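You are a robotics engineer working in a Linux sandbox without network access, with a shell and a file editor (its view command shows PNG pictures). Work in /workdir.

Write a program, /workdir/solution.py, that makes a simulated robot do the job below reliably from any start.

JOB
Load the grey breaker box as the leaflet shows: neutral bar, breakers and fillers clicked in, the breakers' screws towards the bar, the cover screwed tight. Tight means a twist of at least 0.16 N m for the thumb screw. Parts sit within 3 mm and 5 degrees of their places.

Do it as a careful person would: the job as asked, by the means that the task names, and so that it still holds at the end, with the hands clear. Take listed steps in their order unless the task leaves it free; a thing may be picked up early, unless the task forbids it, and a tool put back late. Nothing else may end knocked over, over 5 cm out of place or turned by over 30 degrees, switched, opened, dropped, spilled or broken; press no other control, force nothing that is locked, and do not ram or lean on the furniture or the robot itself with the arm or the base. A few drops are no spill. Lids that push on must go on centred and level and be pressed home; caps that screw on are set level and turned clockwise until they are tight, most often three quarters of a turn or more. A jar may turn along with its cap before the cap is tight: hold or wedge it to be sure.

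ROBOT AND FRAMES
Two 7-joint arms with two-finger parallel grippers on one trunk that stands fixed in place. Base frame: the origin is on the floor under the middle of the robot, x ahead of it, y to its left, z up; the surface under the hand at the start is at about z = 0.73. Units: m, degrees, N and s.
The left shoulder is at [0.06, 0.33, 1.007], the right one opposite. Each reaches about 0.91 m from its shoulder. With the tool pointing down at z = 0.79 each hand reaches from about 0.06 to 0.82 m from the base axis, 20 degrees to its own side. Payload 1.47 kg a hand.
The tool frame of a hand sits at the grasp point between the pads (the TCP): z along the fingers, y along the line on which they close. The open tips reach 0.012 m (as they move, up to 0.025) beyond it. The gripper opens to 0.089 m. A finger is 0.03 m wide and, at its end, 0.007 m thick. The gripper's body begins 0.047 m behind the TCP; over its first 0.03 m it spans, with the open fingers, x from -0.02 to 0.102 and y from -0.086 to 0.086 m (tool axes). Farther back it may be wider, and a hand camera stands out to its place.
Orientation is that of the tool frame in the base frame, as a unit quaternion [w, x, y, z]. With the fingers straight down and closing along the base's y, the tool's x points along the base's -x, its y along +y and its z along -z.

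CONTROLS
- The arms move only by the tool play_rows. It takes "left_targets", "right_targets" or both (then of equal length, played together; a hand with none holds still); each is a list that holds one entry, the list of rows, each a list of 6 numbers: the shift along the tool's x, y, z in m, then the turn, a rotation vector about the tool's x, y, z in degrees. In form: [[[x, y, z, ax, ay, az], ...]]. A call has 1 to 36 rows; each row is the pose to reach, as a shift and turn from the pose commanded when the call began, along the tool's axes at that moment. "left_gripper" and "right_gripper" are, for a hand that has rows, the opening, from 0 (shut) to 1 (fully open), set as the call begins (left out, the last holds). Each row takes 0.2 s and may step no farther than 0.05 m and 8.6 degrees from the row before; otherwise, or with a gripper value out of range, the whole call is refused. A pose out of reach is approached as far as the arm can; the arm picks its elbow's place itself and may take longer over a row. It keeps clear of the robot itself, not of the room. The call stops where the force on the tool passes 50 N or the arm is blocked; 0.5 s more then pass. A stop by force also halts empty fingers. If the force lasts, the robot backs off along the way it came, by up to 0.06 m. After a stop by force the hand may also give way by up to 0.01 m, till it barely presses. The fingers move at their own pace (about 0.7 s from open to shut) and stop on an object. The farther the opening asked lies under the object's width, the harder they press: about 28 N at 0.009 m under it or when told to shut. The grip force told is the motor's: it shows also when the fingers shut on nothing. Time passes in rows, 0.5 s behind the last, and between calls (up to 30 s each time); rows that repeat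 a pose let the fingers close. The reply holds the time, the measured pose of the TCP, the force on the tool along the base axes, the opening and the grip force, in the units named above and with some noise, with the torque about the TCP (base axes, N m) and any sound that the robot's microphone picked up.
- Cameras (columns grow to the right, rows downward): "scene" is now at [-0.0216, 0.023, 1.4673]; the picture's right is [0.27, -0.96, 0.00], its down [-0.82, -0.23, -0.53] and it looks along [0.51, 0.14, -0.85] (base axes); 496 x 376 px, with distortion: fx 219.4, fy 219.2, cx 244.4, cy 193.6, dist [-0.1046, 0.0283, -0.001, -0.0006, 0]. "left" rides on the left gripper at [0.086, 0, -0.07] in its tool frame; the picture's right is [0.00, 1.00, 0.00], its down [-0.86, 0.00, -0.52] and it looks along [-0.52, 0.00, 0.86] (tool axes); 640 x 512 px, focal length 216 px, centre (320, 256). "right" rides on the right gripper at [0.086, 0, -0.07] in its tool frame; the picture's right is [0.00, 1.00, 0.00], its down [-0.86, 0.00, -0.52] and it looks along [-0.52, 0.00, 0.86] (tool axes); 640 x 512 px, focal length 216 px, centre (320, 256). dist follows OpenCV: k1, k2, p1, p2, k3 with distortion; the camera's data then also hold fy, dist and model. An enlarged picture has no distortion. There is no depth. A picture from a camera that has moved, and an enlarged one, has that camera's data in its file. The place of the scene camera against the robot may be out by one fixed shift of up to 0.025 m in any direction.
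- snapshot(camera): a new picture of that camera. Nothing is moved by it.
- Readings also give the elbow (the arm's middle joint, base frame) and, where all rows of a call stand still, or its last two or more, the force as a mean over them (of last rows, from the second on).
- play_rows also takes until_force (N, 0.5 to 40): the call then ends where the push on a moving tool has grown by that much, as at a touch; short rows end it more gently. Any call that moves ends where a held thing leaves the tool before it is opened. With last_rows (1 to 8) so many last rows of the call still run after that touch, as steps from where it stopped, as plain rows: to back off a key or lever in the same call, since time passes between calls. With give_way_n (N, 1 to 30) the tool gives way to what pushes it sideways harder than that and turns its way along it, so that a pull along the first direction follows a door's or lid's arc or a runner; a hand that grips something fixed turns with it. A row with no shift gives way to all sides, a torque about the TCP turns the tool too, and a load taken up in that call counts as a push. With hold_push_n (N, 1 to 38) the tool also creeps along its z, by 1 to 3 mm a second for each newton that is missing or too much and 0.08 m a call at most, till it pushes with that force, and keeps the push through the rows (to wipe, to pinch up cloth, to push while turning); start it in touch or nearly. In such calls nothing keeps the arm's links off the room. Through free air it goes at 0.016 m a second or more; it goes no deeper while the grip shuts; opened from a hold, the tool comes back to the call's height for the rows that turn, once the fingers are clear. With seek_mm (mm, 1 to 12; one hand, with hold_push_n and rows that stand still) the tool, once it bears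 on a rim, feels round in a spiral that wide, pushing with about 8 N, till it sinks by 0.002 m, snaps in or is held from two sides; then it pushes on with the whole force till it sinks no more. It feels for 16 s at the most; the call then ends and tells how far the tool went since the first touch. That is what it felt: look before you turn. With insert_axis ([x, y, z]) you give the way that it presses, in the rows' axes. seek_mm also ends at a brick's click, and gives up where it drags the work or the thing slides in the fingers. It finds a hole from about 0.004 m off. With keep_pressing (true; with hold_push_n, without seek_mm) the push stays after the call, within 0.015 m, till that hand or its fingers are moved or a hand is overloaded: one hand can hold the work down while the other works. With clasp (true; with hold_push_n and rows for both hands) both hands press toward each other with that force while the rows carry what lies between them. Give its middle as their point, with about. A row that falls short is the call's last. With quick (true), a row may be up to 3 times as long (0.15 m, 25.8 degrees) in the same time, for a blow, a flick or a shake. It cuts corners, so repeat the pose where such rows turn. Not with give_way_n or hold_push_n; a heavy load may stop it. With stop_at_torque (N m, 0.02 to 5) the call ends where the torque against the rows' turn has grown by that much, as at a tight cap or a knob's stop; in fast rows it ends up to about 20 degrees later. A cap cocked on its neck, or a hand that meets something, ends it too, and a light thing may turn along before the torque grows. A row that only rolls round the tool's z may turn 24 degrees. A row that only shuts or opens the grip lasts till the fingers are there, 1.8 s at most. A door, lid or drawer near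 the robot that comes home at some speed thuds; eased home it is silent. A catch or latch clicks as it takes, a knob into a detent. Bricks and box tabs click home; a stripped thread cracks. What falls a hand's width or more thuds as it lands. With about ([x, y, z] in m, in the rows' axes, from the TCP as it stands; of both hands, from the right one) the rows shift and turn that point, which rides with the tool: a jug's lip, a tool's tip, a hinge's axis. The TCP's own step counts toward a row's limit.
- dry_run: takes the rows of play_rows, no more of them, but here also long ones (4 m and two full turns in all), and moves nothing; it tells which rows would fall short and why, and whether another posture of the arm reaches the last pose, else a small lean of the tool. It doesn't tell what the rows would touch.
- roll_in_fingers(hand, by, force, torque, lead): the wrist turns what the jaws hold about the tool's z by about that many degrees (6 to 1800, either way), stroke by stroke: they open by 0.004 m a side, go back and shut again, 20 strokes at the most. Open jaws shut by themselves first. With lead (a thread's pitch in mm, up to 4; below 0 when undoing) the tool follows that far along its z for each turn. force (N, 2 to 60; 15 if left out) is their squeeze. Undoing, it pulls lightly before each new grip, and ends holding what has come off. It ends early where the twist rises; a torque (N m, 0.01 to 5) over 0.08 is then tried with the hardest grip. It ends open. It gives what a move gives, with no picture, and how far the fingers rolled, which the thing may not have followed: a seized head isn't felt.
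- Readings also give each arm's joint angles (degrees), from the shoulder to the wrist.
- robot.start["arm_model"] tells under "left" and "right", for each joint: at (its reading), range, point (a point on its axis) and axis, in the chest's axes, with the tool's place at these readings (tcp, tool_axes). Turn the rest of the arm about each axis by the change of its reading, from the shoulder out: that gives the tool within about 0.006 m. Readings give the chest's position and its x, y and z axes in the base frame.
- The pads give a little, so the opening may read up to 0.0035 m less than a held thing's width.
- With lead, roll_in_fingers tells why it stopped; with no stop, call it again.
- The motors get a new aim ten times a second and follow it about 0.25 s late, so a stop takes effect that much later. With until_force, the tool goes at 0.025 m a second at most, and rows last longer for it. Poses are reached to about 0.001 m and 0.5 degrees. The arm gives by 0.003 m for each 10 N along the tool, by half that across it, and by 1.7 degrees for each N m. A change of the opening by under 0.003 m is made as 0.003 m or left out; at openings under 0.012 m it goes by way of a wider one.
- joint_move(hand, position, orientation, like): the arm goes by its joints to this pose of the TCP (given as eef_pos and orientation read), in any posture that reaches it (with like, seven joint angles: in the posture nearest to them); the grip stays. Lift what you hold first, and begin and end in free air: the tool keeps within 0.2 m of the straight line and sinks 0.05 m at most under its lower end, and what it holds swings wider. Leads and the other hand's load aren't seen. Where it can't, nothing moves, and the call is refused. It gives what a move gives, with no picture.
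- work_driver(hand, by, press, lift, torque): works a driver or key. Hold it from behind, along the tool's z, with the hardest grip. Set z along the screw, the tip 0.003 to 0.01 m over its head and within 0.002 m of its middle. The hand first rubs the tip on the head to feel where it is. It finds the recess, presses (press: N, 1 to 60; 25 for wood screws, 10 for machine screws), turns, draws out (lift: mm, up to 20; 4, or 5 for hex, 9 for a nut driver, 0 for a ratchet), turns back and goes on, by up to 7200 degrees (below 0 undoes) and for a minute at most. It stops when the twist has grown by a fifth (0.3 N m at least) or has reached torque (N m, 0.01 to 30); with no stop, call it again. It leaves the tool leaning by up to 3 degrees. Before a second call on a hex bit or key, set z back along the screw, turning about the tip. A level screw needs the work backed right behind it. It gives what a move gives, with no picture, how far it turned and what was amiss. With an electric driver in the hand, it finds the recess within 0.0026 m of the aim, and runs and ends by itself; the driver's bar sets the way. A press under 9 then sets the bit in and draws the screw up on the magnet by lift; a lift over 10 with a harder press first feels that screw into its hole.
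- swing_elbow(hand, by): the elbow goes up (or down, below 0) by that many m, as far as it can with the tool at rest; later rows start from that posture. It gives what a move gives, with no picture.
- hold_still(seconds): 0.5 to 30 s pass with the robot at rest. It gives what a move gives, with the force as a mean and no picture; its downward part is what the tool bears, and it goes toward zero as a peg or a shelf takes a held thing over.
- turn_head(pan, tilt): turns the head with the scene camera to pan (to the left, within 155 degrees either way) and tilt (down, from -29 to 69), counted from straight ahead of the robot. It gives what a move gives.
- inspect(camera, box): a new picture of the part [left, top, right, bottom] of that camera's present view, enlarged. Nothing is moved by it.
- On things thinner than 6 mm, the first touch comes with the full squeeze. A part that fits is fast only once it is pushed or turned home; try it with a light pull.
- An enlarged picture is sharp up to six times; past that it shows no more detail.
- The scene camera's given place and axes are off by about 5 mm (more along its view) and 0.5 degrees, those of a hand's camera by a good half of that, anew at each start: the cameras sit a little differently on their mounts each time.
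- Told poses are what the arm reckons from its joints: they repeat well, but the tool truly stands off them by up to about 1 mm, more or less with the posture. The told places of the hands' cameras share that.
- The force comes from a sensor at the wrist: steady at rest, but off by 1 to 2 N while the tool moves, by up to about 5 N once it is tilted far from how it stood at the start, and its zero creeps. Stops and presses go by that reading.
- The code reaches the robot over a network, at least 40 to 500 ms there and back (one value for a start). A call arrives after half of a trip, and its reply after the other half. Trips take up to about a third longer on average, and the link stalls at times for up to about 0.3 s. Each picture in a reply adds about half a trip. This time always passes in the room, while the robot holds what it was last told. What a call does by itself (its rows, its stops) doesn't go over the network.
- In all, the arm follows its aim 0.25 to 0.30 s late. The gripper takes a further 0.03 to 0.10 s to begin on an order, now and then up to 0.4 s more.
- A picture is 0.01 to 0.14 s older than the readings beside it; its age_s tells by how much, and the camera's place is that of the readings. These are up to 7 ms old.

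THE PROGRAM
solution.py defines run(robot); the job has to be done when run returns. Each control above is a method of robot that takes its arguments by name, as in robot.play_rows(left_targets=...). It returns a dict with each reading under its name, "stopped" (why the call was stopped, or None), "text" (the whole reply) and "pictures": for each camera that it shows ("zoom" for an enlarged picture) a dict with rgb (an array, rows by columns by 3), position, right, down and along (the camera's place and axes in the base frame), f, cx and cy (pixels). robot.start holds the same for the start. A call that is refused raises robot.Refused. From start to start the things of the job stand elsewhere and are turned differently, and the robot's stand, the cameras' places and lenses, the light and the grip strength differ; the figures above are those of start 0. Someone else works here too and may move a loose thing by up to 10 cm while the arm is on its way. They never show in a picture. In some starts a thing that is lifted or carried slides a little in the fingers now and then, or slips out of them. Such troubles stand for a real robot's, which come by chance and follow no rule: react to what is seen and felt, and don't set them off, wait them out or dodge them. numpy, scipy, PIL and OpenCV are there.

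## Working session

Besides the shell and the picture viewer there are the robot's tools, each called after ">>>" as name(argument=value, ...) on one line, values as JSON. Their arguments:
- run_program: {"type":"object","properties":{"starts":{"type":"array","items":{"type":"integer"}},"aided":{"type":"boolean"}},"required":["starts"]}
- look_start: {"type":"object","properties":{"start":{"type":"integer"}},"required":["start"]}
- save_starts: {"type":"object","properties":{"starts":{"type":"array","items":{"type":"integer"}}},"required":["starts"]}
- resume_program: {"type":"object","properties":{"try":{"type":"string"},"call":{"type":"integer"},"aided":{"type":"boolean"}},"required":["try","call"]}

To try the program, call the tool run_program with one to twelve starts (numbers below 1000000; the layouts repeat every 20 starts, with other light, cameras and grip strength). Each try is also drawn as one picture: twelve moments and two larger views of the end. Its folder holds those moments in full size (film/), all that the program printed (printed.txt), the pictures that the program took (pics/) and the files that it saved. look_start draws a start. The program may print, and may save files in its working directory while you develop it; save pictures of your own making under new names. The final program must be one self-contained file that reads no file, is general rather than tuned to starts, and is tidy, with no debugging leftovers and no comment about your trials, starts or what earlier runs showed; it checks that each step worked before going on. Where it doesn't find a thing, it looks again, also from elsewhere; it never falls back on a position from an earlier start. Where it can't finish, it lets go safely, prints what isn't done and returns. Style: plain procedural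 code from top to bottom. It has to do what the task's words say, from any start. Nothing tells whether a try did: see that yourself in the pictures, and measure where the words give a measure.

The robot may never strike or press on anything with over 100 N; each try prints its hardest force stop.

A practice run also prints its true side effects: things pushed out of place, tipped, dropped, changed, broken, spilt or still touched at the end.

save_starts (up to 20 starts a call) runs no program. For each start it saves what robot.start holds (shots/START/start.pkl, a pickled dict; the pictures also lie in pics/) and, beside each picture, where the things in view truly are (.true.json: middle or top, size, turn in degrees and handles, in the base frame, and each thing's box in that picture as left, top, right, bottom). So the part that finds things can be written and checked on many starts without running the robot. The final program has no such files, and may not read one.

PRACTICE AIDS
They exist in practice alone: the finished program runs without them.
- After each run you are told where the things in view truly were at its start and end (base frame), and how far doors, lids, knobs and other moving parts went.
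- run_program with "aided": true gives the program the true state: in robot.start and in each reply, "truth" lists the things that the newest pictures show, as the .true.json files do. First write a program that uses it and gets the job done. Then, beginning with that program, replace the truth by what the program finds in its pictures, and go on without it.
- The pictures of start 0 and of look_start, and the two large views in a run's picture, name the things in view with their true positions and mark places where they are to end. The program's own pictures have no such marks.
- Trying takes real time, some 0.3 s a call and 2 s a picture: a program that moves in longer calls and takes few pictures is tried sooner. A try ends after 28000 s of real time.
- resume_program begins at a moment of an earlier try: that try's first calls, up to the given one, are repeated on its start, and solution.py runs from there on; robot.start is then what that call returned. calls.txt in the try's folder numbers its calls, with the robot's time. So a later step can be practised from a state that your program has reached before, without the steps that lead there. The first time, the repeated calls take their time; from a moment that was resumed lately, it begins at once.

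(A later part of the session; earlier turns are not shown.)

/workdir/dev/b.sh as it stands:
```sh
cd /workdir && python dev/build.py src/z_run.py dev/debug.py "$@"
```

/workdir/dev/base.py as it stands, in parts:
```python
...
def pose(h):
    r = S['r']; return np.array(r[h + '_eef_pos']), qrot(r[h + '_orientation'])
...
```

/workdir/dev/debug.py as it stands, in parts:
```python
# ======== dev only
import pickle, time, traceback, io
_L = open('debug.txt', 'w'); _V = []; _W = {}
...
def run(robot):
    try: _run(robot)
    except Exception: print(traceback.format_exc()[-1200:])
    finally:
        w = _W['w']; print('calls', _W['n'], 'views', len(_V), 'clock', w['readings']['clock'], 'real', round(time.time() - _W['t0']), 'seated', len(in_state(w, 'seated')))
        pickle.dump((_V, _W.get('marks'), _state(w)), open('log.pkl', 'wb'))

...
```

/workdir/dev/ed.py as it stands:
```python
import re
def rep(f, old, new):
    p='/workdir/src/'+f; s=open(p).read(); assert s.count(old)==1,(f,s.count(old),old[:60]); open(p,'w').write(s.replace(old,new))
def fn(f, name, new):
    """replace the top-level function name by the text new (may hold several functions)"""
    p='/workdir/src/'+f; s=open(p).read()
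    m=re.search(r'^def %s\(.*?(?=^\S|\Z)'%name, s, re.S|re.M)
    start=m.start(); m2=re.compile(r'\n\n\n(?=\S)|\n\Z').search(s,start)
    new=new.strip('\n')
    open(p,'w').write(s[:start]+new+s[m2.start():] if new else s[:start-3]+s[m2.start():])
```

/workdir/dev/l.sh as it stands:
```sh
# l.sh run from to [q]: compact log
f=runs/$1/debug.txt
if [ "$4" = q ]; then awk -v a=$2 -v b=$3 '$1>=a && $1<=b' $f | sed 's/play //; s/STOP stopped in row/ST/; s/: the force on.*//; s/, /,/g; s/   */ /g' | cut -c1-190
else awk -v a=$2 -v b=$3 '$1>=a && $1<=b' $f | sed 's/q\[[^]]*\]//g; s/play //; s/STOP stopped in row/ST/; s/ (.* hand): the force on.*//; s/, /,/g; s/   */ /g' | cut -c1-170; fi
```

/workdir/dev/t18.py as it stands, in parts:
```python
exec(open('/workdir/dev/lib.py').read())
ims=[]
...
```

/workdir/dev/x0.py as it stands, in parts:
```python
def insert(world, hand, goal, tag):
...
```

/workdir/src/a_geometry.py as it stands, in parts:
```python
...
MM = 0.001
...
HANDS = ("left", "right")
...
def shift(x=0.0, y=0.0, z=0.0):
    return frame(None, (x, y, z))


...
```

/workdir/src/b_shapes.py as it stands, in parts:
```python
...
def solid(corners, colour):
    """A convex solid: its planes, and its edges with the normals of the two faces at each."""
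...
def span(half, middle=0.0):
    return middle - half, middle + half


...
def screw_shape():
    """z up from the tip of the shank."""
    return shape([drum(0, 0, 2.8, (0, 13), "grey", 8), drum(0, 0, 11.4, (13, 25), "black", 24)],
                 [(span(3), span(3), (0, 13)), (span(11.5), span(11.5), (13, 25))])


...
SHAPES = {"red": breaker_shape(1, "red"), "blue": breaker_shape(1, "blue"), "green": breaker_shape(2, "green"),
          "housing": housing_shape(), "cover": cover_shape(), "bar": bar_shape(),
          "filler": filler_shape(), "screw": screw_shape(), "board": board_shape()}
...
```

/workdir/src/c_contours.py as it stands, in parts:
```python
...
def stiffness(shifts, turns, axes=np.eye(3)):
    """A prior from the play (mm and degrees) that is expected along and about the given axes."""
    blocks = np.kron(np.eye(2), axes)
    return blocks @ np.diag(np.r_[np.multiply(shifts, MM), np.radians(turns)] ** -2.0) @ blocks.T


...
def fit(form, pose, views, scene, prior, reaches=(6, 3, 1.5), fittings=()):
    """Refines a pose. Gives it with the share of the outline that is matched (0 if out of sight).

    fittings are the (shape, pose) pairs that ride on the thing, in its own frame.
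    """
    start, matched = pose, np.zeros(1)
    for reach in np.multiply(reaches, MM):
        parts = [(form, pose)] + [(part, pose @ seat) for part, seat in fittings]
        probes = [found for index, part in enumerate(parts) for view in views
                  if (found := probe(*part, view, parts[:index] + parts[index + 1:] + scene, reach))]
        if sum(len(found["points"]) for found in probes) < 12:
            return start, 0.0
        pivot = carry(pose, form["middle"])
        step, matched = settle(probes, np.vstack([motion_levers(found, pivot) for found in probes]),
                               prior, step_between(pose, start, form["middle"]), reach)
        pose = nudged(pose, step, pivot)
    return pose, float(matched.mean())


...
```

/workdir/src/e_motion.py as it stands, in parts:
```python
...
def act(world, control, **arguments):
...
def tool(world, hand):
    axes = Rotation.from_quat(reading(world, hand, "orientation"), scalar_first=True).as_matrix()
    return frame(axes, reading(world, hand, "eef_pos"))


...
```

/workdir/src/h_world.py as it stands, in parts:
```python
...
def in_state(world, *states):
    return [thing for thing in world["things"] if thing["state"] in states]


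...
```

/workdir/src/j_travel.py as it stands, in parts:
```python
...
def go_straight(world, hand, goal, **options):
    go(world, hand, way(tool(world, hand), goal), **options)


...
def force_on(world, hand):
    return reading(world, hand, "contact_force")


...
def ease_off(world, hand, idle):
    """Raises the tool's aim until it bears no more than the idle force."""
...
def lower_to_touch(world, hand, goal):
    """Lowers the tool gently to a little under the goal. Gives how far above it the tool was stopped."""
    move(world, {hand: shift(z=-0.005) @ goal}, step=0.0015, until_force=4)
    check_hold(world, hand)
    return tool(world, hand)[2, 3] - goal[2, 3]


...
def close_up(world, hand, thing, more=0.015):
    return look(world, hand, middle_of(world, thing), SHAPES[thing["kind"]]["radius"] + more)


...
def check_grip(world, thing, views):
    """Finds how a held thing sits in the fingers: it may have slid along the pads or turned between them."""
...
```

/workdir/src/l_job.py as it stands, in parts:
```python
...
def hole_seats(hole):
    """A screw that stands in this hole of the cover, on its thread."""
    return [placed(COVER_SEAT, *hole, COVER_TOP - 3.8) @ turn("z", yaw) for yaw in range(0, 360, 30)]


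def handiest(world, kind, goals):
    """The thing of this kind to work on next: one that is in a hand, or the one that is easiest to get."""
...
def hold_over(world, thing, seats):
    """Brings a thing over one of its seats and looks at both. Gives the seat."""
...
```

```bash
cd /workdir && for s in 40 41 42 43 44 45 46 47 48 49; do echo == $s; grep -B4 "slipped" runs/017_start$s/debug.txt | sed 's/q\[[^]]*\]//g; s/play //; s/STOP stopped in row/ST/; s/, /,/g; s/   */ /g' | cut -c1-150 | head -20; grep "GRIP CH" runs/017_start$s/debug.txt | cut -c1-80 | head -12; done; cat dev/x5.py dev/xlib.py
```

```text
== 40
 210.8     GRIP CHANGED [-0.0, -3.0, -1.8, 3.1, -0.1, 0.1]
 291.8     GRIP CHANGED [-0.2, -1.1, -10.0, 1.9, -0.3, -0.0]
 830.0     GRIP CHANGED [-2.7, 0.4, -2.1, -0.8, -6.5, 0.0]
1073.5     GRIP CHANGED [-0.5, -3.3, -3.8, 1.5, -0.2, 0.0]
1287.7     GRIP CHANGED [-0.2, -1.4, -2.1, 4.4, -0.6, 0.0]
1487.8     GRIP CHANGED [-2.3, -3.2, -3.3, 1.6, -1.2, 0.0]
== 41
 409.2 #245 l [388.4,204.9,919.3] F[0.6,0.3,0.2] w56.4 
 414.6 #246 l [389.1,205.3,813.8] F[0.6,0.2,0.1] w56.4 
 416.1 #247 l [389.0,205.4,813.7] F[0.4,0.2,0.3] w43.9 
 417.2 #248 l [389.3,205.3,899.4] F[0.3,-0.2,0.2] w18.5 ST 4 (left hand): the held thing left the tool; the commanded pose is now the 
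 417.2 !!!! the blue has slipped out of the left hand
 279.5     GRIP CHANGED [1.0, 1.9, 0.3, -0.1, -0.1, -0.2]
 631.4     GRIP CHANGED [-0.3, -2.4, -7.5, -2.1, 0.0, 0.1]
 756.2     GRIP CHANGED [0.7, 2.1, -0.3, 0.3, 0.1, 0.1]
== 42
 454.0     GRIP CHANGED [0.1, 1.1, -1.6, -4.6, -0.2, 0.1]
 619.5     GRIP CHANGED [0.0, -1.1, -5.7, -1.8, -0.1, 0.1]
 737.6     GRIP CHANGED [-3.7, 0.1, -3.8, 0.0, -2.6, -0.0]
1125.3     GRIP CHANGED [-2.6, 5.0, -4.1, -2.1, -1.2, -0.0]
== 43
 373.7     GRIP CHANGED [-0.8, 0.7, -4.9, -1.1, -0.1, -0.0]
 501.7     GRIP CHANGED [-0.7, -1.0, -0.6, 0.2, 127.2, -127.4]
 547.7     GRIP CHANGED [-0.7, 2.0, -0.9, -0.2, 0.1, -0.0]
 591.5     GRIP CHANGED [0.3, -0.9, -9.1, 1.0, -0.1, -0.0]
 879.6     GRIP CHANGED [-2.2, -0.8, -7.4, 2.3, -4.1, 0.0]
1102.8     GRIP CHANGED [-2.8, -0.3, -3.8, -0.1, -6.2, -0.0]
1297.6     GRIP CHANGED [-5.0, -0.3, -4.3, 0.0, 0.1, 0.0]
1703.2     GRIP CHANGED [-1.5, -3.2, -4.0, -0.7, 0.4, -0.0]
== 44
 695.1     GRIP CHANGED [-1.3, 2.2, -4.7, -0.2, -0.1, -0.0]
 874.4     GRIP CHANGED [-2.6, -0.3, -3.9, 0.0, 0.2, 0.0]
== 45
 621.9     GRIP CHANGED [0.1, 1.8, -2.0, -5.5, -0.1, -0.1]
 661.0     GRIP CHANGED [-0.8, -1.9, -0.4, 0.0, -0.1, -0.0]
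 780.4     GRIP CHANGED [-0.0, 0.2, -2.2, -4.5, -0.0, 0.0]
1233.7     GRIP CHANGED [-2.3, 2.7, -5.2, -3.7, -2.0, -0.0]
== 46
 112.3     GRIP CHANGED [-1.9, 0.9, 0.6, -0.0, 0.3, -0.3]
 639.1     GRIP CHANGED [-4.5, -0.1, -4.1, 0.2, -2.6, -0.0]
 786.9     GRIP CHANGED [-5.1, -0.1, -4.0, 0.1, -1.2, -0.0]
1424.4     GRIP CHANGED [0.6, -3.2, 4.0, 10.3, -0.0, -0.0]
== 47
 348.7     GRIP CHANGED [-0.6, -1.0, -6.9, -1.7, 0.0, 0.0]
 727.1     GRIP CHANGED [-1.8, 2.5, -4.3, -0.5, -0.3, -0.0]
 948.4     GRIP CHANGED [-3.3, -4.8, -4.6, -2.1, 1.4, 0.0]
== 48
 557.7 plan blue right 7.4 [('r',104),('l',96),('r',9)] 
 557.7 HAND_OVER blue [489.3,116.4,839.4] [-49.5,-89.7,130.5] 96
 559.6 #336 l [330.3,499.7,1000.0] F[0.4,-0.7,0.8] w36.5 
 563.3 #338 r [472.3,-3.9,913.6] F[3.7,1.6,-0.1] w20.0 heard: thud ST 16 (right hand): the held thing left the tool; the commanded pose is now th
 563.3 !!!! the blue has slipped out of the right hand
 744.5     GRIP CHANGED [-2.6, -0.0, -6.2, 0.0, -4.3, 0.0]
 798.4     GRIP CHANGED [-3.2, 5.1, -9.5, -6.4, -3.7, 0.0]
 836.2     GRIP CHANGED [0.1, -4.5, 3.3, -4.8, 0.0, 0.0]
1046.7     GRIP CHANGED [-1.4, -2.3, -4.0, 1.9, -1.1, 0.0]
1111.5     GRIP CHANGED [-2.8, 5.1, -5.2, 2.1, 1.1, 0.0]
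== 49
 489.2     GRIP CHANGED [0.6, 2.0, -0.2, 0.1, -0.1, 0.0]
 790.1     GRIP CHANGED [-1.7, 4.6, -4.9, -0.5, -0.2, 0.0]
1043.2     GRIP CHANGED [-1.6, 4.0, -4.9, -0.6, -0.3, 0.0]
1315.2     GRIP CHANGED [-2.0, -0.7, -4.8, 1.3, -2.4, -0.0]
1643.1     GRIP CHANGED [-0.7, 2.7, -4.6, -3.3, -1.8, 0.0]

def run(robot):
    w={"robot":robot,"readings":dict(robot.start),"snaps":0}
    def say(tag,h,goal=None):
        print(tag,h[0],np.round(reading(w,h,'joint angles')).astype(int).tolist(),'el',np.round(reading(w,h,'elbow')*100).astype(int).tolist(),'' if goal is None else 'err %.0f %.0f'%(apart(tool(w,h),goal)[0]*1000,apart(tool(w,h),goal)[1]),'t%.0f'%w['readings']['clock'])
    P={h:hovering(0.33,SIDE[h]*0.5,1.0,180) for h in HANDS}
    move(w,P)
    for h in HANDS:
        s=SIDE[h]; say('park',h)
        for x,y,yaw in ((0.505,-0.14,90),(0.46,-0.19,270),(0.56,-0.19,180),(0.3,-0.1,270)):
            r=act(w,'swing_elbow',hand=h,by=0.3); say(' up',h,P[h])
            if x==0.505: print(r['text'][:200])
            g=hovering(x,s*y,0.96,yaw*s); move(w,{h:g}); say(' go %s %s %s'%(x,y,yaw),h,g); print('   model',np.round(wrist_state(h,g),3))
            act(w,'swing_elbow',hand=h,by=0.3); say(' up',h,g)
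            move(w,{h:g}); say(' again',h,g)
            move(w,{h:P[h]}); say(' back',h,P[h])


import pickle, time
def slim(v): return dict(v, blurred={}, hands=[(float(f['box middles'][0, 1] * 2000 - 7), p) for f, p in v['hands']])
def new_world(robot):
    return {'robot': robot, 'readings': dict(robot.start), 'mounts': {h: np.eye(4) for h in HANDS}, 'focus': {h: robot.start['pictures'][h]['f'] for h in HANDS}}
```

```bash
cd /workdir && cat > dev/res.py <<'E'
# res.py RUN [mark [extra.py]]: lists the marks, or builds a solution that goes on from one
import sys,pickle,base64,subprocess
V,marks,final=pickle.load(open(f'/workdir/runs/{sys.argv[1]}/log.pkl','rb'))
if len(sys.argv)<3:
    print([(i,m[0],m[1]) for i,m in enumerate(marks)]); sys.exit()
name,call,st=marks[int(sys.argv[2])]
st['readings']={k:v for k,v in st['readings'].items()}
open('/tmp/state.py','w').write('''
import base64
_ST = pickle.loads(base64.b64decode(%r))
def _restore(w):
    w.update({k: v for k, v in _ST.items() if k not in ('readings', 'free')}); w['free holes'] = _ST['free']
    w['readings'] = dict(_ST['readings']); w['housing'], w['cover'] = w['things'][:2]
_nw = new_world
def new_world(robot):
    class S:
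        Refused = robot.Refused; start = dict(_ST['readings'], pictures={h: {'f': _ST['focus'][h]} for h in HANDS})
        def __getattr__(self, n): return getattr(robot, n)
    w = _nw(S()); _restore(w); _W['n'] = %d
    return w
def survey(world): pass
_steps_of = steps_of
def steps_of(world):
    s = _steps_of(world); n = len(in_state(world, 'seated'))
    return s[n + 1:] if n else s
''' % (base64.b64encode(pickle.dumps(st)),call))
subprocess.run(['sh','/workdir/dev/b.sh','/tmp/state.py']+sys.argv[3:]); print(name,'call',call)
E
python - <<'E'
import sys; sys.path.insert(0,'/workdir/dev')
from ed import *
fn('b_shapes.py','drum','''
def drum(x, y, radius, z, colour, sides=12, chamfer=0):
    angles = np.arange(sides) * 2 * np.pi / sides
    radius = radius * 2 / (1 + np.cos(np.pi / sides))
    levels = {(z[0], radius), (z[1] - chamfer, radius), (z[1], radius - chamfer)}
    return solid([(x + size * np.cos(a), y + size * np.sin(a), height)
                  for height, size in sorted(levels) for a in angles], colour)
''')
rep('b_shapes.py','drum(0, 0, 11.4, (13, 25), "black", 24)],\n                 [(span(3), span(3), (0, 13)), (span(11.5), span(11.5), (13, 25))])','drum(0, 0, 11.4, (13, 24.5), "black", 24, 1.3)],\n                 [(span(3), span(3), (0, 13)), (span(11.5), span(11.5), (13, 25))], 2.0)')
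rep('c_contours.py','''    start, matched = pose, np.zeros(1)
''','''    start, matched = pose, np.zeros(1)
    if form is SHAPES["screw"]:
        prior = prior + stiffness([np.inf] * 3, (np.inf, np.inf, 0.01), pose[:3, :3])
''')
s=open('/workdir/dev/debug.py').read()
s=s.replace("import pickle, time, traceback, io","import pickle, time, traceback, io, warnings\nwarnings.filterwarnings('ignore', message='Gimbal')")
open('/workdir/dev/debug.py','w').write(s)
E
python dev/res.py 017_start44; sh dev/l.sh 017_start44 680 720 | head -50
```

```text
[(0, 'pull_housing', 28), (1, 'click_in', 28), (2, 'click_in', 90), (3, 'click_in', 134), (4, 'click_in', 160), (5, 'click_in', 198), (6, 'click_in', 237), (7, 'click_in', 285), (8, 'click_in', 318), (9, 'put_cover_on', 384), (10, 'screw_in', 403), (11, 'screw_in', 508), (12, 'screw_in', 539), (13, 'screw_in', 558), (14, 'screw_in', 577), (15, 'screw_in', 596), (16, 'screw_in', 615), (17, 'screw_in', 634)]
 681.3 #413 l [464.5,-233.9,893.2] F[0.0,0.4,0.2] w34.9 
 681.3 fit screw [71] 0.89 [0.2,0.1,-0.0,-0.0,0.0,3.8] 
 682.4 #416 l [464.6,-234.7,893.4] F[0.3,-0.3,0.2] w34.9 
 687.8 #417 l [464.8,-233.8,788.8] F[0.0,0.1,0.2] w34.9 
 689.2 #418 l [464.9,-233.8,788.8] F[0.5,0.1,0.2] w22.4 
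 690.8 #419 l [464.9,-234.0,873.2] F[0.2,-0.1,0.1] w22.4 
 690.8 plan screw left 0.0 [('l',60)] 
 695.1 #421 l [566.7,139.2,928.2] F[0.1,-0.1,-0.1] w22.4 
 695.1 fit screw [73] 0.50 [0.3,-0.7,-0.2,0.0,0.0,0.0] quick
 695.1 GRIP CHANGED [-1.3,2.2,-4.7,-0.2,-0.1,-0.0]
 695.1 fit housing [72,73] 0.80 [-0.0,-0.6,-0.8,-0.0,-0.2,-0.3] 
 695.1 plan screw left 0.0 [('l',60)] 
 695.1 LOWER_INTO screw [565.6,141.4,884.1] [-0.0,-0.4,-31.1]
 697.5 #424 l [569.8,135.8,926.7] F[0.3,0.2,0.0] w22.4 
 701.2 #425 l [569.2,136.1,859.8] F[0.3,0.2,0.1] w22.4 
 702.6 #426 l [569.9,135.7,858.2] F[0.4,-0.1,-0.1] w22.4 
 705.4 #427 l [569.6,135.2,846.7] F[0.3,-0.1,0.7] w22.4 ST 11
 706.6 #428 l [569.6,135.2,846.7] F[0.2,0.3,0.5] w22.4 
```

```bash
cd /workdir && cat > dev/x6.py <<'E'

def screw_in(world, hole):
    housing = world["housing"]
    goals = [housing["pose"] @ seat for seat in hole_seats(hole)]
    thing = handiest(world, "screw", goals)
    seat = hold_over(world, thing, hole_seats(hole))
    hand = thing["state"]; goal = housing["pose"] @ seat
    for x, y in ((0, 0), (2, 0), (0, -3), (-4, 0), (0, 5), (-7, 0), (0, 0)):
        g = shift(x * MM, y * MM, 0) @ goal @ thing["grip"]
        go_straight(world, hand, shift(z=0.012) @ g)
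        idle = force_on(world, hand)
        h = lower_to_touch(world, hand, g); t = world["readings"]["clock"]
        r = act(world, "play_rows", **{f"{hand}_targets": [[[0.0] * 6] * 3]}, hold_push_n=8, seek_mm=6)
        print((x, y), 'touch %.1f' % (h * 1000), 'end', ((tool(world, hand) - goal @ thing["grip"])[:3, 3] * 1000).round(1), force_on(world, hand) - idle, 't %.1f' % (r["clock"] - t), r["stopped"], [k for k in r if not k.startswith(('left', 'right', 'chest'))] if not x and not y else '')
        print('   ', r["text"][:260].split('\nclock')[0])
        ease_off(world, hand, idle)
        go_straight(world, hand, shift(z=0.012) @ tool(world, hand))
    go_straight(world, hand, shift(z=0.07) @ tool(world, hand))
    check_grip(world, thing, [close_up(world, hand, thing, 0.03)])
    raise KeyError
E
python dev/res.py 017_start44 10 dev/x6.py
```

```text
1973 lines
screw_in call 403
```

>>> resume_program(try="017_start44", call=403)

```text
start 44: the program ran to its end; ended at 870 s after 60 calls; force stops 0; side effects: sp screw0 is still touched; picture: runs/018_start44/film.png
truly, at the start (base frame, m): breaker housing middle [0.492, -0.005, 0.773], turned -92.0 degrees; breaker cover middle [0.503, 0.355, 0.77], turned -92.0 degrees; neutral bar middle [0.281, 0.478, 0.747], turned -127.0 degrees; double breaker middle [0.31, 0.278, 0.767], turned -91.0 degrees; twenty amp breaker middle [0.318, 0.035, 0.778], turned -92.0 degrees; fifteen amp breaker middle [0.321, 0.155, 0.778], turned -92.0 degrees; twenty amp breaker middle [0.346, -0.32, 0.754], turned -150.0 degrees; twenty amp breaker middle [0.323, 0.215, 0.778], turned -92.0 degrees; fifteen amp breaker middle [0.316, -0.025, 0.778], turned -92.0 degrees; fifteen amp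 breaker middle [0.35, 0.098, 0.754], turned 77.0 degrees; filler plate middle [0.291, -0.173, 0.755], turned 113.0 degrees; filler plate middle [0.31, -0.225, 0.755], turned -92.0 degrees; thumb screw middle [0.464, -0.233, 0.761], turned -92.0 degrees; thumb screw middle [0.515, -0.235, 0.761], turned -92.0 degrees; thumb screw middle [0.462, -0.285, 0.761], turned -92.0 degrees; thumb screw middle [0.514, -0.287, 0.761], turned -92.0 degrees
truly, at the end (base frame, m): breaker housing middle [0.494, 0.014, 0.814], turned -89.0 degrees; breaker cover middle [0.495, 0.004, 0.852], turned -89.0 degrees; double breaker middle [0.508, 0.108, 0.858], turned -89.0 degrees; twenty amp breaker middle [0.508, 0.071, 0.848], turned -89.0 degrees; fifteen amp breaker middle [0.509, 0.046, 0.841], turned -89.0 degrees; twenty amp breaker middle [0.51, -0.027, 0.821], turned -89.0 degrees; twenty amp breaker middle [0.509, 0.022, 0.835], turned -89.0 degrees; fifteen amp breaker middle [0.51, -0.052, 0.814], turned -89.0 degrees; fifteen amp breaker middle [0.511, -0.076, 0.808], turned -89.0 degrees; filler plate middle [0.291, -0.173, 0.755], turned 113.0 degrees; filler plate middle [0.31, -0.225, 0.755], turned -92.0 degrees; thumb screw middle [0.564, 0.146, 0.895], turned 163.0 degrees; thumb screw middle [0.516, -0.235, 0.761], turned -92.0 degrees; thumb screw middle [0.462, -0.285, 0.761], turned -92.0 degrees; thumb screw middle [0.514, -0.287, 0.761], turned -92.0 degrees; leaflet middle [0.773, 0.207, 0.863], turned -96.0 degrees
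 [3.6 0.6 1.4] [8.6 8.9 7.5] t 17.0 None 
    clock: 738.6
left_eef_pos: [0.5715, 0.1396, 0.8435]
left_orientation: [0.0, 0.85, -0.526, 0.002]
left_contact_force: [5.7, 3.4, -12.2]
left_mean force: [-0.13, 1.15, -10.68]
left_wrist_torque: [0.04, 0.13, 0.03]
left_grip_width: 0.0224
left_grasp_force: 27.4
l
(0, -3) touch 2.9 end [1.7 2.6 2.5] [6.8 7.5 6.6] t 17.2 None 
    clock: 763.5
left_eef_pos: [0.5696, 0.1416, 0.8446]
left_orientation: [-0.003, 0.872, -0.489, -0.001]
left_contact_force: [5.7, 5.1, -11.9]
left_mean force: [-0.27, 1.53, -11.34]
left_wrist_torque: [-0.02, 0.2, 0.03]
left_grip_width: 0.0224
left_grasp_force: 2
(-4, 0) touch 6.4 end [-2.8  6.6  3.3] [ 1.5 -0.1  9.7] t 17.6 None 
    clock: 790.6
left_eef_pos: [0.5651, 0.1456, 0.8454]
left_orientation: [0.0, 0.846, -0.533, 0.003]
left_contact_force: [0.6, -2.4, -8.6]
left_mean force: [0.3, 1.44, -11.09]
left_wrist_torque: [-0.01, -0.04, 0.01]
left_grip_width: 0.0224
left_grasp_force: 28.1

(0, 5) touch 3.7 end [-1.8  3.4  4. ] [ 1.5  9.1 11. ] t 17.0 None 
    clock: 815.2
left_eef_pos: [0.5661, 0.1424, 0.8461]
left_orientation: [0.0, 0.854, -0.52, 0.002]
left_contact_force: [-1.0, 3.7, -7.7]
left_mean force: [0.43, 1.27, -10.96]
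left_wrist_torque: [0.12, 0.03, 0.02]
left_grip_width: 0.0224
left_grasp_force: 28.3
le
(-7, 0) touch 5.8 end [-7.3  3.4  4.6] [-4.2 -8.5  7.2] t 17.2 None 
    clock: 839.8
left_eef_pos: [0.5606, 0.1424, 0.8467]
left_orientation: [0.002, 0.851, -0.525, 0.006]
left_contact_force: [-5.6, -10.5, -10.5]
left_mean force: [-0.18, 0.54, -11.12]
left_wrist_torque: [-0.11, -0.01, -0.02]
left_grip_width: 0.0221
left_grasp_forc
(0, 0) touch 5.2 end [-0.8  3.1  5.3] [3.1 1.4 8.3] t 17.0 None ['stopped', 'text', 'clock', 'the left tool went since the first touch', 'head pan, tilt', 'pictures']
    clock: 863.0
left_eef_pos: [0.5671, 0.1421, 0.8474]
left_orientation: [-0.005, 0.854, -0.52, 0.003]
left_contact_force: [1.0, -3.1, -10.0]
left_mean force: [0.29, 0.1, -10.95]
left_wrist_torque: [0.09, -0.02, 0.02]
left_grip_width: 0.0221
left_grasp_force: 28.
Traceback (most recent call last):
  File "solution.py", line 1926, in run
    try: _run(robot)
         ~~~~^^^^^^^
  File "solution.py", line 1852, in run
    carry_out(world, *steps[0][1:])
    ~~~~~~~~~^^^^^^^^^^^^^^^^^^^^^^
  File "solution.py", line 1817, in carry_out
    return step(world, *arguments)
  File "solution.py", line 1973, in screw_in
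    raise KeyError
KeyError

calls 463 views 5 clock 869.7 real 525 seated 9
```

```bash
cd /workdir; grep -A1 "^(" runs/018_start44/printed.txt | grep -v clock | head -20; sh dev/l.sh 018_start44 690 765 | head -40; for s in 40 42 45 46 47 48 49; do echo == $s; awk '/SCREW_IN/{f=1} f' runs/017_start$s/debug.txt | grep -A8 "LOWER_INTO" | grep -m3 "w3[0-9]\|w2.*STOP" | sed 's/q\[[^]]*\]//g' | cut -c1-100; done
```

```text
--
(2, 0) touch 1.3 end [3.6 0.6 1.4] [8.6 8.9 7.5] t 17.0 None 
--
(0, -3) touch 2.9 end [1.7 2.6 2.5] [6.8 7.5 6.6] t 17.2 None 
--
(-4, 0) touch 6.4 end [-2.8  6.6  3.3] [ 1.5 -0.1  9.7] t 17.6 None 
--
(0, 5) touch 3.7 end [-1.8  3.4  4. ] [ 1.5  9.1 11. ] t 17.0 None 
--
(-7, 0) touch 5.8 end [-7.3  3.4  4.6] [-4.2 -8.5  7.2] t 17.2 None 
--
 692.1 #417 l [567.2,138.9,927.6] F[0.4,0.0,0.1] w22.7 
 692.1 fit screw [3] 0.92 [0.5,-0.9,-0.1,0.0,0.0,-0.0] quick
 692.1 fit housing [2,3] 0.80 [-0.1,-0.6,-0.8,-0.1,-0.2,-0.3] 
 692.1 plan screw left 0.0 [('l',60)] 
 694.5 #420 l [568.4,139.2,853.8] F[0.1,-0.1,0.1] w22.7 
 697.0 #421 l [567.9,140.2,843.0] F[0.1,0.5,0.2] w22.7 ST 10
 714.2 #422 l [565.7,141.0,842.1] F[-2.1,1.1,9.7] w22.7 
 715.5 #423 l [565.6,141.0,842.2] F[3.7,-1.8,1.1] w22.7 
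 716.9 #424 l [561.7,142.6,844.6] F[-0.4,-0.3,-17.9] w22.7 
 718.3 #425 l [568.4,135.3,859.5] F[-2.9,-5.5,-19.7] w22.7 
 721.6 #426 l [570.4,139.0,843.4] F[1.3,-1.2,-16.2] w22.7 ST 14
 738.6 #427 l [571.5,139.6,843.5] F[5.7,3.4,-12.2] w22.4 
 739.9 #428 l [570.7,139.9,843.9] F[1.2,1.9,-17.0] w22.4 
 741.1 #429 l [570.3,140.1,844.2] F[-0.7,-2.5,-18.4] w22.4 
 742.5 #430 l [568.9,138.1,854.5] F[-2.5,-4.5,-18.8] w22.4 
 743.9 #431 l [568.9,138.0,854.9] F[-1.1,-2.4,-18.5] w22.4 
 746.3 #432 l [570.1,140.1,845.0] F[1.2,2.6,-16.2] w22.4 ST 9
 763.5 #433 l [569.6,141.6,844.6] F[5.7,5.1,-11.9] w22.4 
 764.7 #434 l [569.3,141.7,844.6] F[3.5,3.2,-14.6] w22.4 
== 40
 851.5       #432 play r [586.2, 113.6, 843.2] F[-0.9, -0.4, 0.2] w22.8    STOP stopped in row 12 (r
1093.0       #546 play r [592.0, 108.9, 845.3] F[-1.4, 0.0, 0.1] w22.8    STOP stopped in row 11 (ri
1155.6       #548 roll r [588.8, 110.2, 844.1] F[-1.1, -0.6, -0.1] w34.0  980.0  
== 42
 747.7       #472 play r [489.4, -127.4, 843.1] F[-2.3, -1.5, -3.2] w22.8    STOP stopped in row 10 
 749.2       #473 play r [491.2, -126.3, 846.2] F[-0.4, -0.1, -0.1] w34.3    
 750.8       #474 play r [495.5, -126.5, 925.6] F[-0.7, 0.0, -0.4] w34.3    
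== 45
1025.5       #612 play r [535.0, -149.7, 843.1] F[-0.1, 0.1, 0.9] w22.9    STOP stopped in row 9 (ri
1026.9       #613 play r [535.0, -149.6, 843.1] F[-0.5, -0.4, 0.5] w35.3    
1028.6       #614 play r [535.0, -148.6, 923.1] F[-0.6, -0.3, 0.2] w35.3    
== 46
 649.1       #399 play r [513.6, 96.7, 846.8] F[0.6, -0.4, 0.7] w22.3    STOP stopped in row 10 (rig
 650.5       #400 play r [513.6, 96.7, 846.8] F[0.6, -0.5, 0.3] w34.6    
 652.1       #401 play r [516.5, 96.2, 926.5] F[0.3, -0.6, 0.0] w34.6    
== 47
 738.2       #412 play l [632.0, 169.6, 846.5] F[-0.1, 0.6, 0.8] w22.4    STOP stopped in row 11 (le
 959.2       #529 play r [477.0, -111.7, 846.9] F[-0.2, 0.1, -0.3] w22.8    STOP stopped in row 11 (
 960.8       #530 play r [477.2, -111.6, 846.9] F[0.0, 0.3, -0.8] w34.4    
== 48
 761.2       #460 play r [556.3, 135.8, 847.0] F[-0.1, -1.0, -0.2] w22.3    STOP stopped in row 9 (r
 762.6       #461 play r [556.2, 136.7, 846.7] F[0.3, -0.8, -0.4] w34.5    
 764.3       #462 play r [552.8, 141.9, 927.0] F[0.1, -0.5, -0.1] w34.5    
== 49
 801.4       #452 play l [618.3, 231.3, 847.3] F[0.1, 0.0, 0.6] w22.8    STOP stopped in row 12 (lef
1054.6       #590 play l [618.8, 232.0, 846.9] F[0.3, 0.0, 0.3] w22.8    STOP stopped in row 12 (lef
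1327.5       #746 play l [617.0, 236.7, 844.0] F[-3.8, -0.6, -2.0] w22.4    STOP stopped in row 11 (
```

```bash
cd /workdir && sh dev/l.sh 017_start45 1024 1075 | head -40; sh dev/l.sh 017_start42 745 800 | head -36; head -12 runs/018_start44/printed.txt | cut -c1-250
```

```text
1025.5 #612 r [535.0,-149.7,843.1] F[-0.1,0.1,0.9] w22.9 ST 9
1026.9 #613 r [535.0,-149.6,843.1] F[-0.5,-0.4,0.5] w35.3 
1028.6 #614 r [535.0,-148.6,923.1] F[-0.6,-0.3,0.2] w35.3 
1028.6 HOLD_OVER screw [535.3,-149.7,803.6] [-0.1,0.0,88.3]
1028.6 plan screw loose 1.7 [('l',1)] 
1028.6 TAKE left screw [535.3,-149.7,803.6] [-0.1,0.0,88.3] 1
1032.2 #616 r [330.2,-500.7,999.5] F[-0.4,-0.3,0.2] w35.3 
1033.9 #617 l [329.6,500.0,999.8] F[0.2,-0.3,-0.7] w34.9 
1038.5 #619 l [535.6,-149.8,948.3] F[0.2,-0.1,-0.7] w34.9 
1038.5 fit screw [93] 0.89 [-0.9,-1.9,-0.0,0.0,0.0,-6.8] 
1038.5 plan screw loose 1.7 [('l',1)] 
1038.5 TAKE left screw [534.4,-151.7,803.6] [-0.1,0.0,81.5] 1
1040.6 #622 l [535.6,-149.7,948.4] F[0.2,-0.1,-0.8] w34.9 
1042.2 #624 l [534.6,-151.0,948.2] F[0.2,-0.1,-0.6] w34.9 
1042.2 fit screw [95] 0.93 [0.0,-0.2,-0.0,0.0,-0.0,-7.4] 
1042.2 plan screw loose 1.7 [('l',1)] 
1042.2 TAKE left screw [534.4,-151.9,803.6] [-0.1,0.0,74.1] 1
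1044.3 #627 l [534.6,-151.0,948.2] F[0.1,-0.1,-0.7] w34.9 
1046.0 #629 l [534.5,-152.0,948.3] F[0.1,-0.2,-0.7] w34.9 
1046.0 fit screw [97] 0.91 [-0.0,0.2,-0.0,0.0,0.0,8.2] 
1046.0 plan screw loose 1.7 [('l',1)] 
1046.0 TAKE left screw [534.4,-151.6,803.6] [-0.1,0.0,82.3] 1
1048.2 #632 l [534.5,-152.0,948.3] F[0.2,-0.2,-0.5] w34.9 
1049.9 #634 l [534.3,-151.3,947.7] F[0.0,-0.2,-0.5] w34.9 
1049.9 fit screw [99] 0.93 [0.3,-0.0,-0.0,0.0,-0.0,-7.8] 
1049.9 plan screw loose 1.7 [('l',1)] 
1049.9 TAKE left screw [534.7,-151.7,803.6] [-0.1,0.0,74.5] 1
1052.1 #637 l [534.3,-151.3,947.7] F[0.0,-0.3,-0.4] w34.9 
1053.8 #639 l [533.4,-151.4,948.8] F[0.1,-0.2,-0.9] w34.9 
1053.8 fit screw [101] 0.90 [-0.1,-0.2,-0.0,0.0,-0.0,7.5] 
1053.8 plan screw loose 1.7 [('l',1)] 
1053.8 TAKE left screw [534.5,-151.9,803.6] [-0.1,0.0,82.0] 1
1056.0 #642 l [533.4,-151.4,948.8] F[0.4,-0.3,-0.7] w34.9 
1057.8 #644 l [534.8,-151.9,947.6] F[0.2,-0.1,-0.6] w34.9 
1057.8 fit screw [103] 0.93 [-0.1,0.3,-0.0,0.0,-0.0,-7.0] 
1057.8 plan screw loose 1.7 [('l',1)] 
1057.8 TAKE left screw [534.4,-151.6,803.6] [-0.1,0.0,74.9] 1
1060.0 #647 l [534.7,-151.9,947.6] F[0.4,-0.1,-0.7] w34.9 
1061.5 #649 l [534.5,-150.9,947.8] F[0.1,-0.2,-0.4] w34.9 
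1061.5 fit screw [105] 0.88 [0.1,0.0,-0.0,0.0,0.0,-9.6] 
 745.2 #471 r [491.4,-126.0,856.7] F[-0.4,0.0,-0.2] w22.8 
 747.7 #472 r [489.4,-127.4,843.1] F[-2.3,-1.5,-3.2] w22.8 ST 10
 749.2 #473 r [491.2,-126.3,846.2] F[-0.4,-0.1,-0.1] w34.3 
 750.8 #474 r [495.5,-126.5,925.6] F[-0.7,0.0,-0.4] w34.3 
 750.8 HOLD_OVER screw [486.5,-126.2,802.3] [0.1,-0.3,0.5]
 750.8 plan screw loose 0.3 [('l',7)] 
 750.8 TAKE left screw [486.5,-126.2,802.3] [0.1,-0.3,0.5] 7
 754.5 #476 r [329.5,-499.2,1001.1] F[-0.5,0.0,-0.1] w34.3 
 756.4 #477 l [330.8,499.5,999.9] F[-0.2,-0.7,0.4] w34.7 
 760.7 #479 l [485.1,-125.7,945.7] F[0.0,-0.5,0.4] w34.7 
 760.7 fit screw [85] 0.89 [0.8,-1.4,0.0,0.0,0.0,7.4] 
 760.7 plan screw loose 0.3 [('l',7)] 
 760.7 TAKE left screw [487.3,-127.6,802.3] [0.1,-0.3,7.9] 7
 762.6 #482 l [485.1,-125.7,945.7] F[-0.1,-0.7,0.4] w34.7 
 764.4 #484 l [486.4,-128.7,946.9] F[-0.1,-0.6,0.2] w34.7 
 764.4 fit screw [87] 0.92 [0.2,-0.1,0.0,-0.0,0.0,4.3] 
 765.6 #487 l [487.2,-127.3,946.6] F[0.1,-0.5,0.3] w34.7 
 771.1 #488 l [487.5,-128.0,841.6] F[-0.2,-0.6,0.6] w34.7 
 772.5 #489 l [487.3,-127.5,841.8] F[-1.4,1.8,1.4] w22.8 
 774.2 #490 l [487.1,-128.2,926.9] F[-0.1,-0.6,0.5] w22.8 
 774.2 plan screw left 0.0 [('l',60)] 
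 778.5 #492 l [626.9,168.0,928.9] F[-0.1,-0.7,0.1] w22.8 
 778.5 fit screw [89] 0.80 [-0.6,1.0,0.1,-0.0,-0.0,-0.0] quick
 778.5 fit housing [88,89] 0.73 [-1.7,2.1,0.2,0.1,-0.1,-1.0] 
 778.5 plan screw left 0.0 [('l',60)] 
 778.5 LOWER_INTO screw [626.5,169.2,889.6] [0.2,0.3,-89.5]
 780.8 #495 l [628.3,167.2,923.6] F[-0.1,-0.9,0.3] w22.8 
 784.5 #496 l [628.7,167.3,855.7] F[-0.1,-0.7,0.6] w22.8 
 786.0 #497 l [628.9,167.7,854.8] F[-0.1,-1.0,0.1] w22.8 
 788.5 #498 l [628.5,168.2,843.2] F[-0.3,-0.6,0.3] w22.8 ST 9
 789.7 #499 l [628.4,168.1,843.7] F[-0.4,-0.5,0.4] w22.8 
(0, 0) touch 0.9 end [-2.2  2.  -0. ] [-2.2  1.2  9.6] t 17.2 None ['stopped', 'text', 'clock', 'the left tool went since the first touch', 'head pan, tilt', 'pictures']
    clock: 714.2
left_eef_pos: [0.5657, 0.141, 0.8421]
left_orientation: [-0.005, 0.848, -0.529, 0.01]
left_contact_force: [-2.1, 1.1, 9.7]
left_mean force: [0.25, 0.38, 7.79]
left_wrist_torque: [0.1, 0.15, 0.01]
left_grip_width: 0.0227
left_grasp_force: 27.6
left
(2, 0) touch 1.3 end [3.6 0.6 1.4] [8.6 8.9 7.5] t 17.0 None 
    clock: 738.6
```

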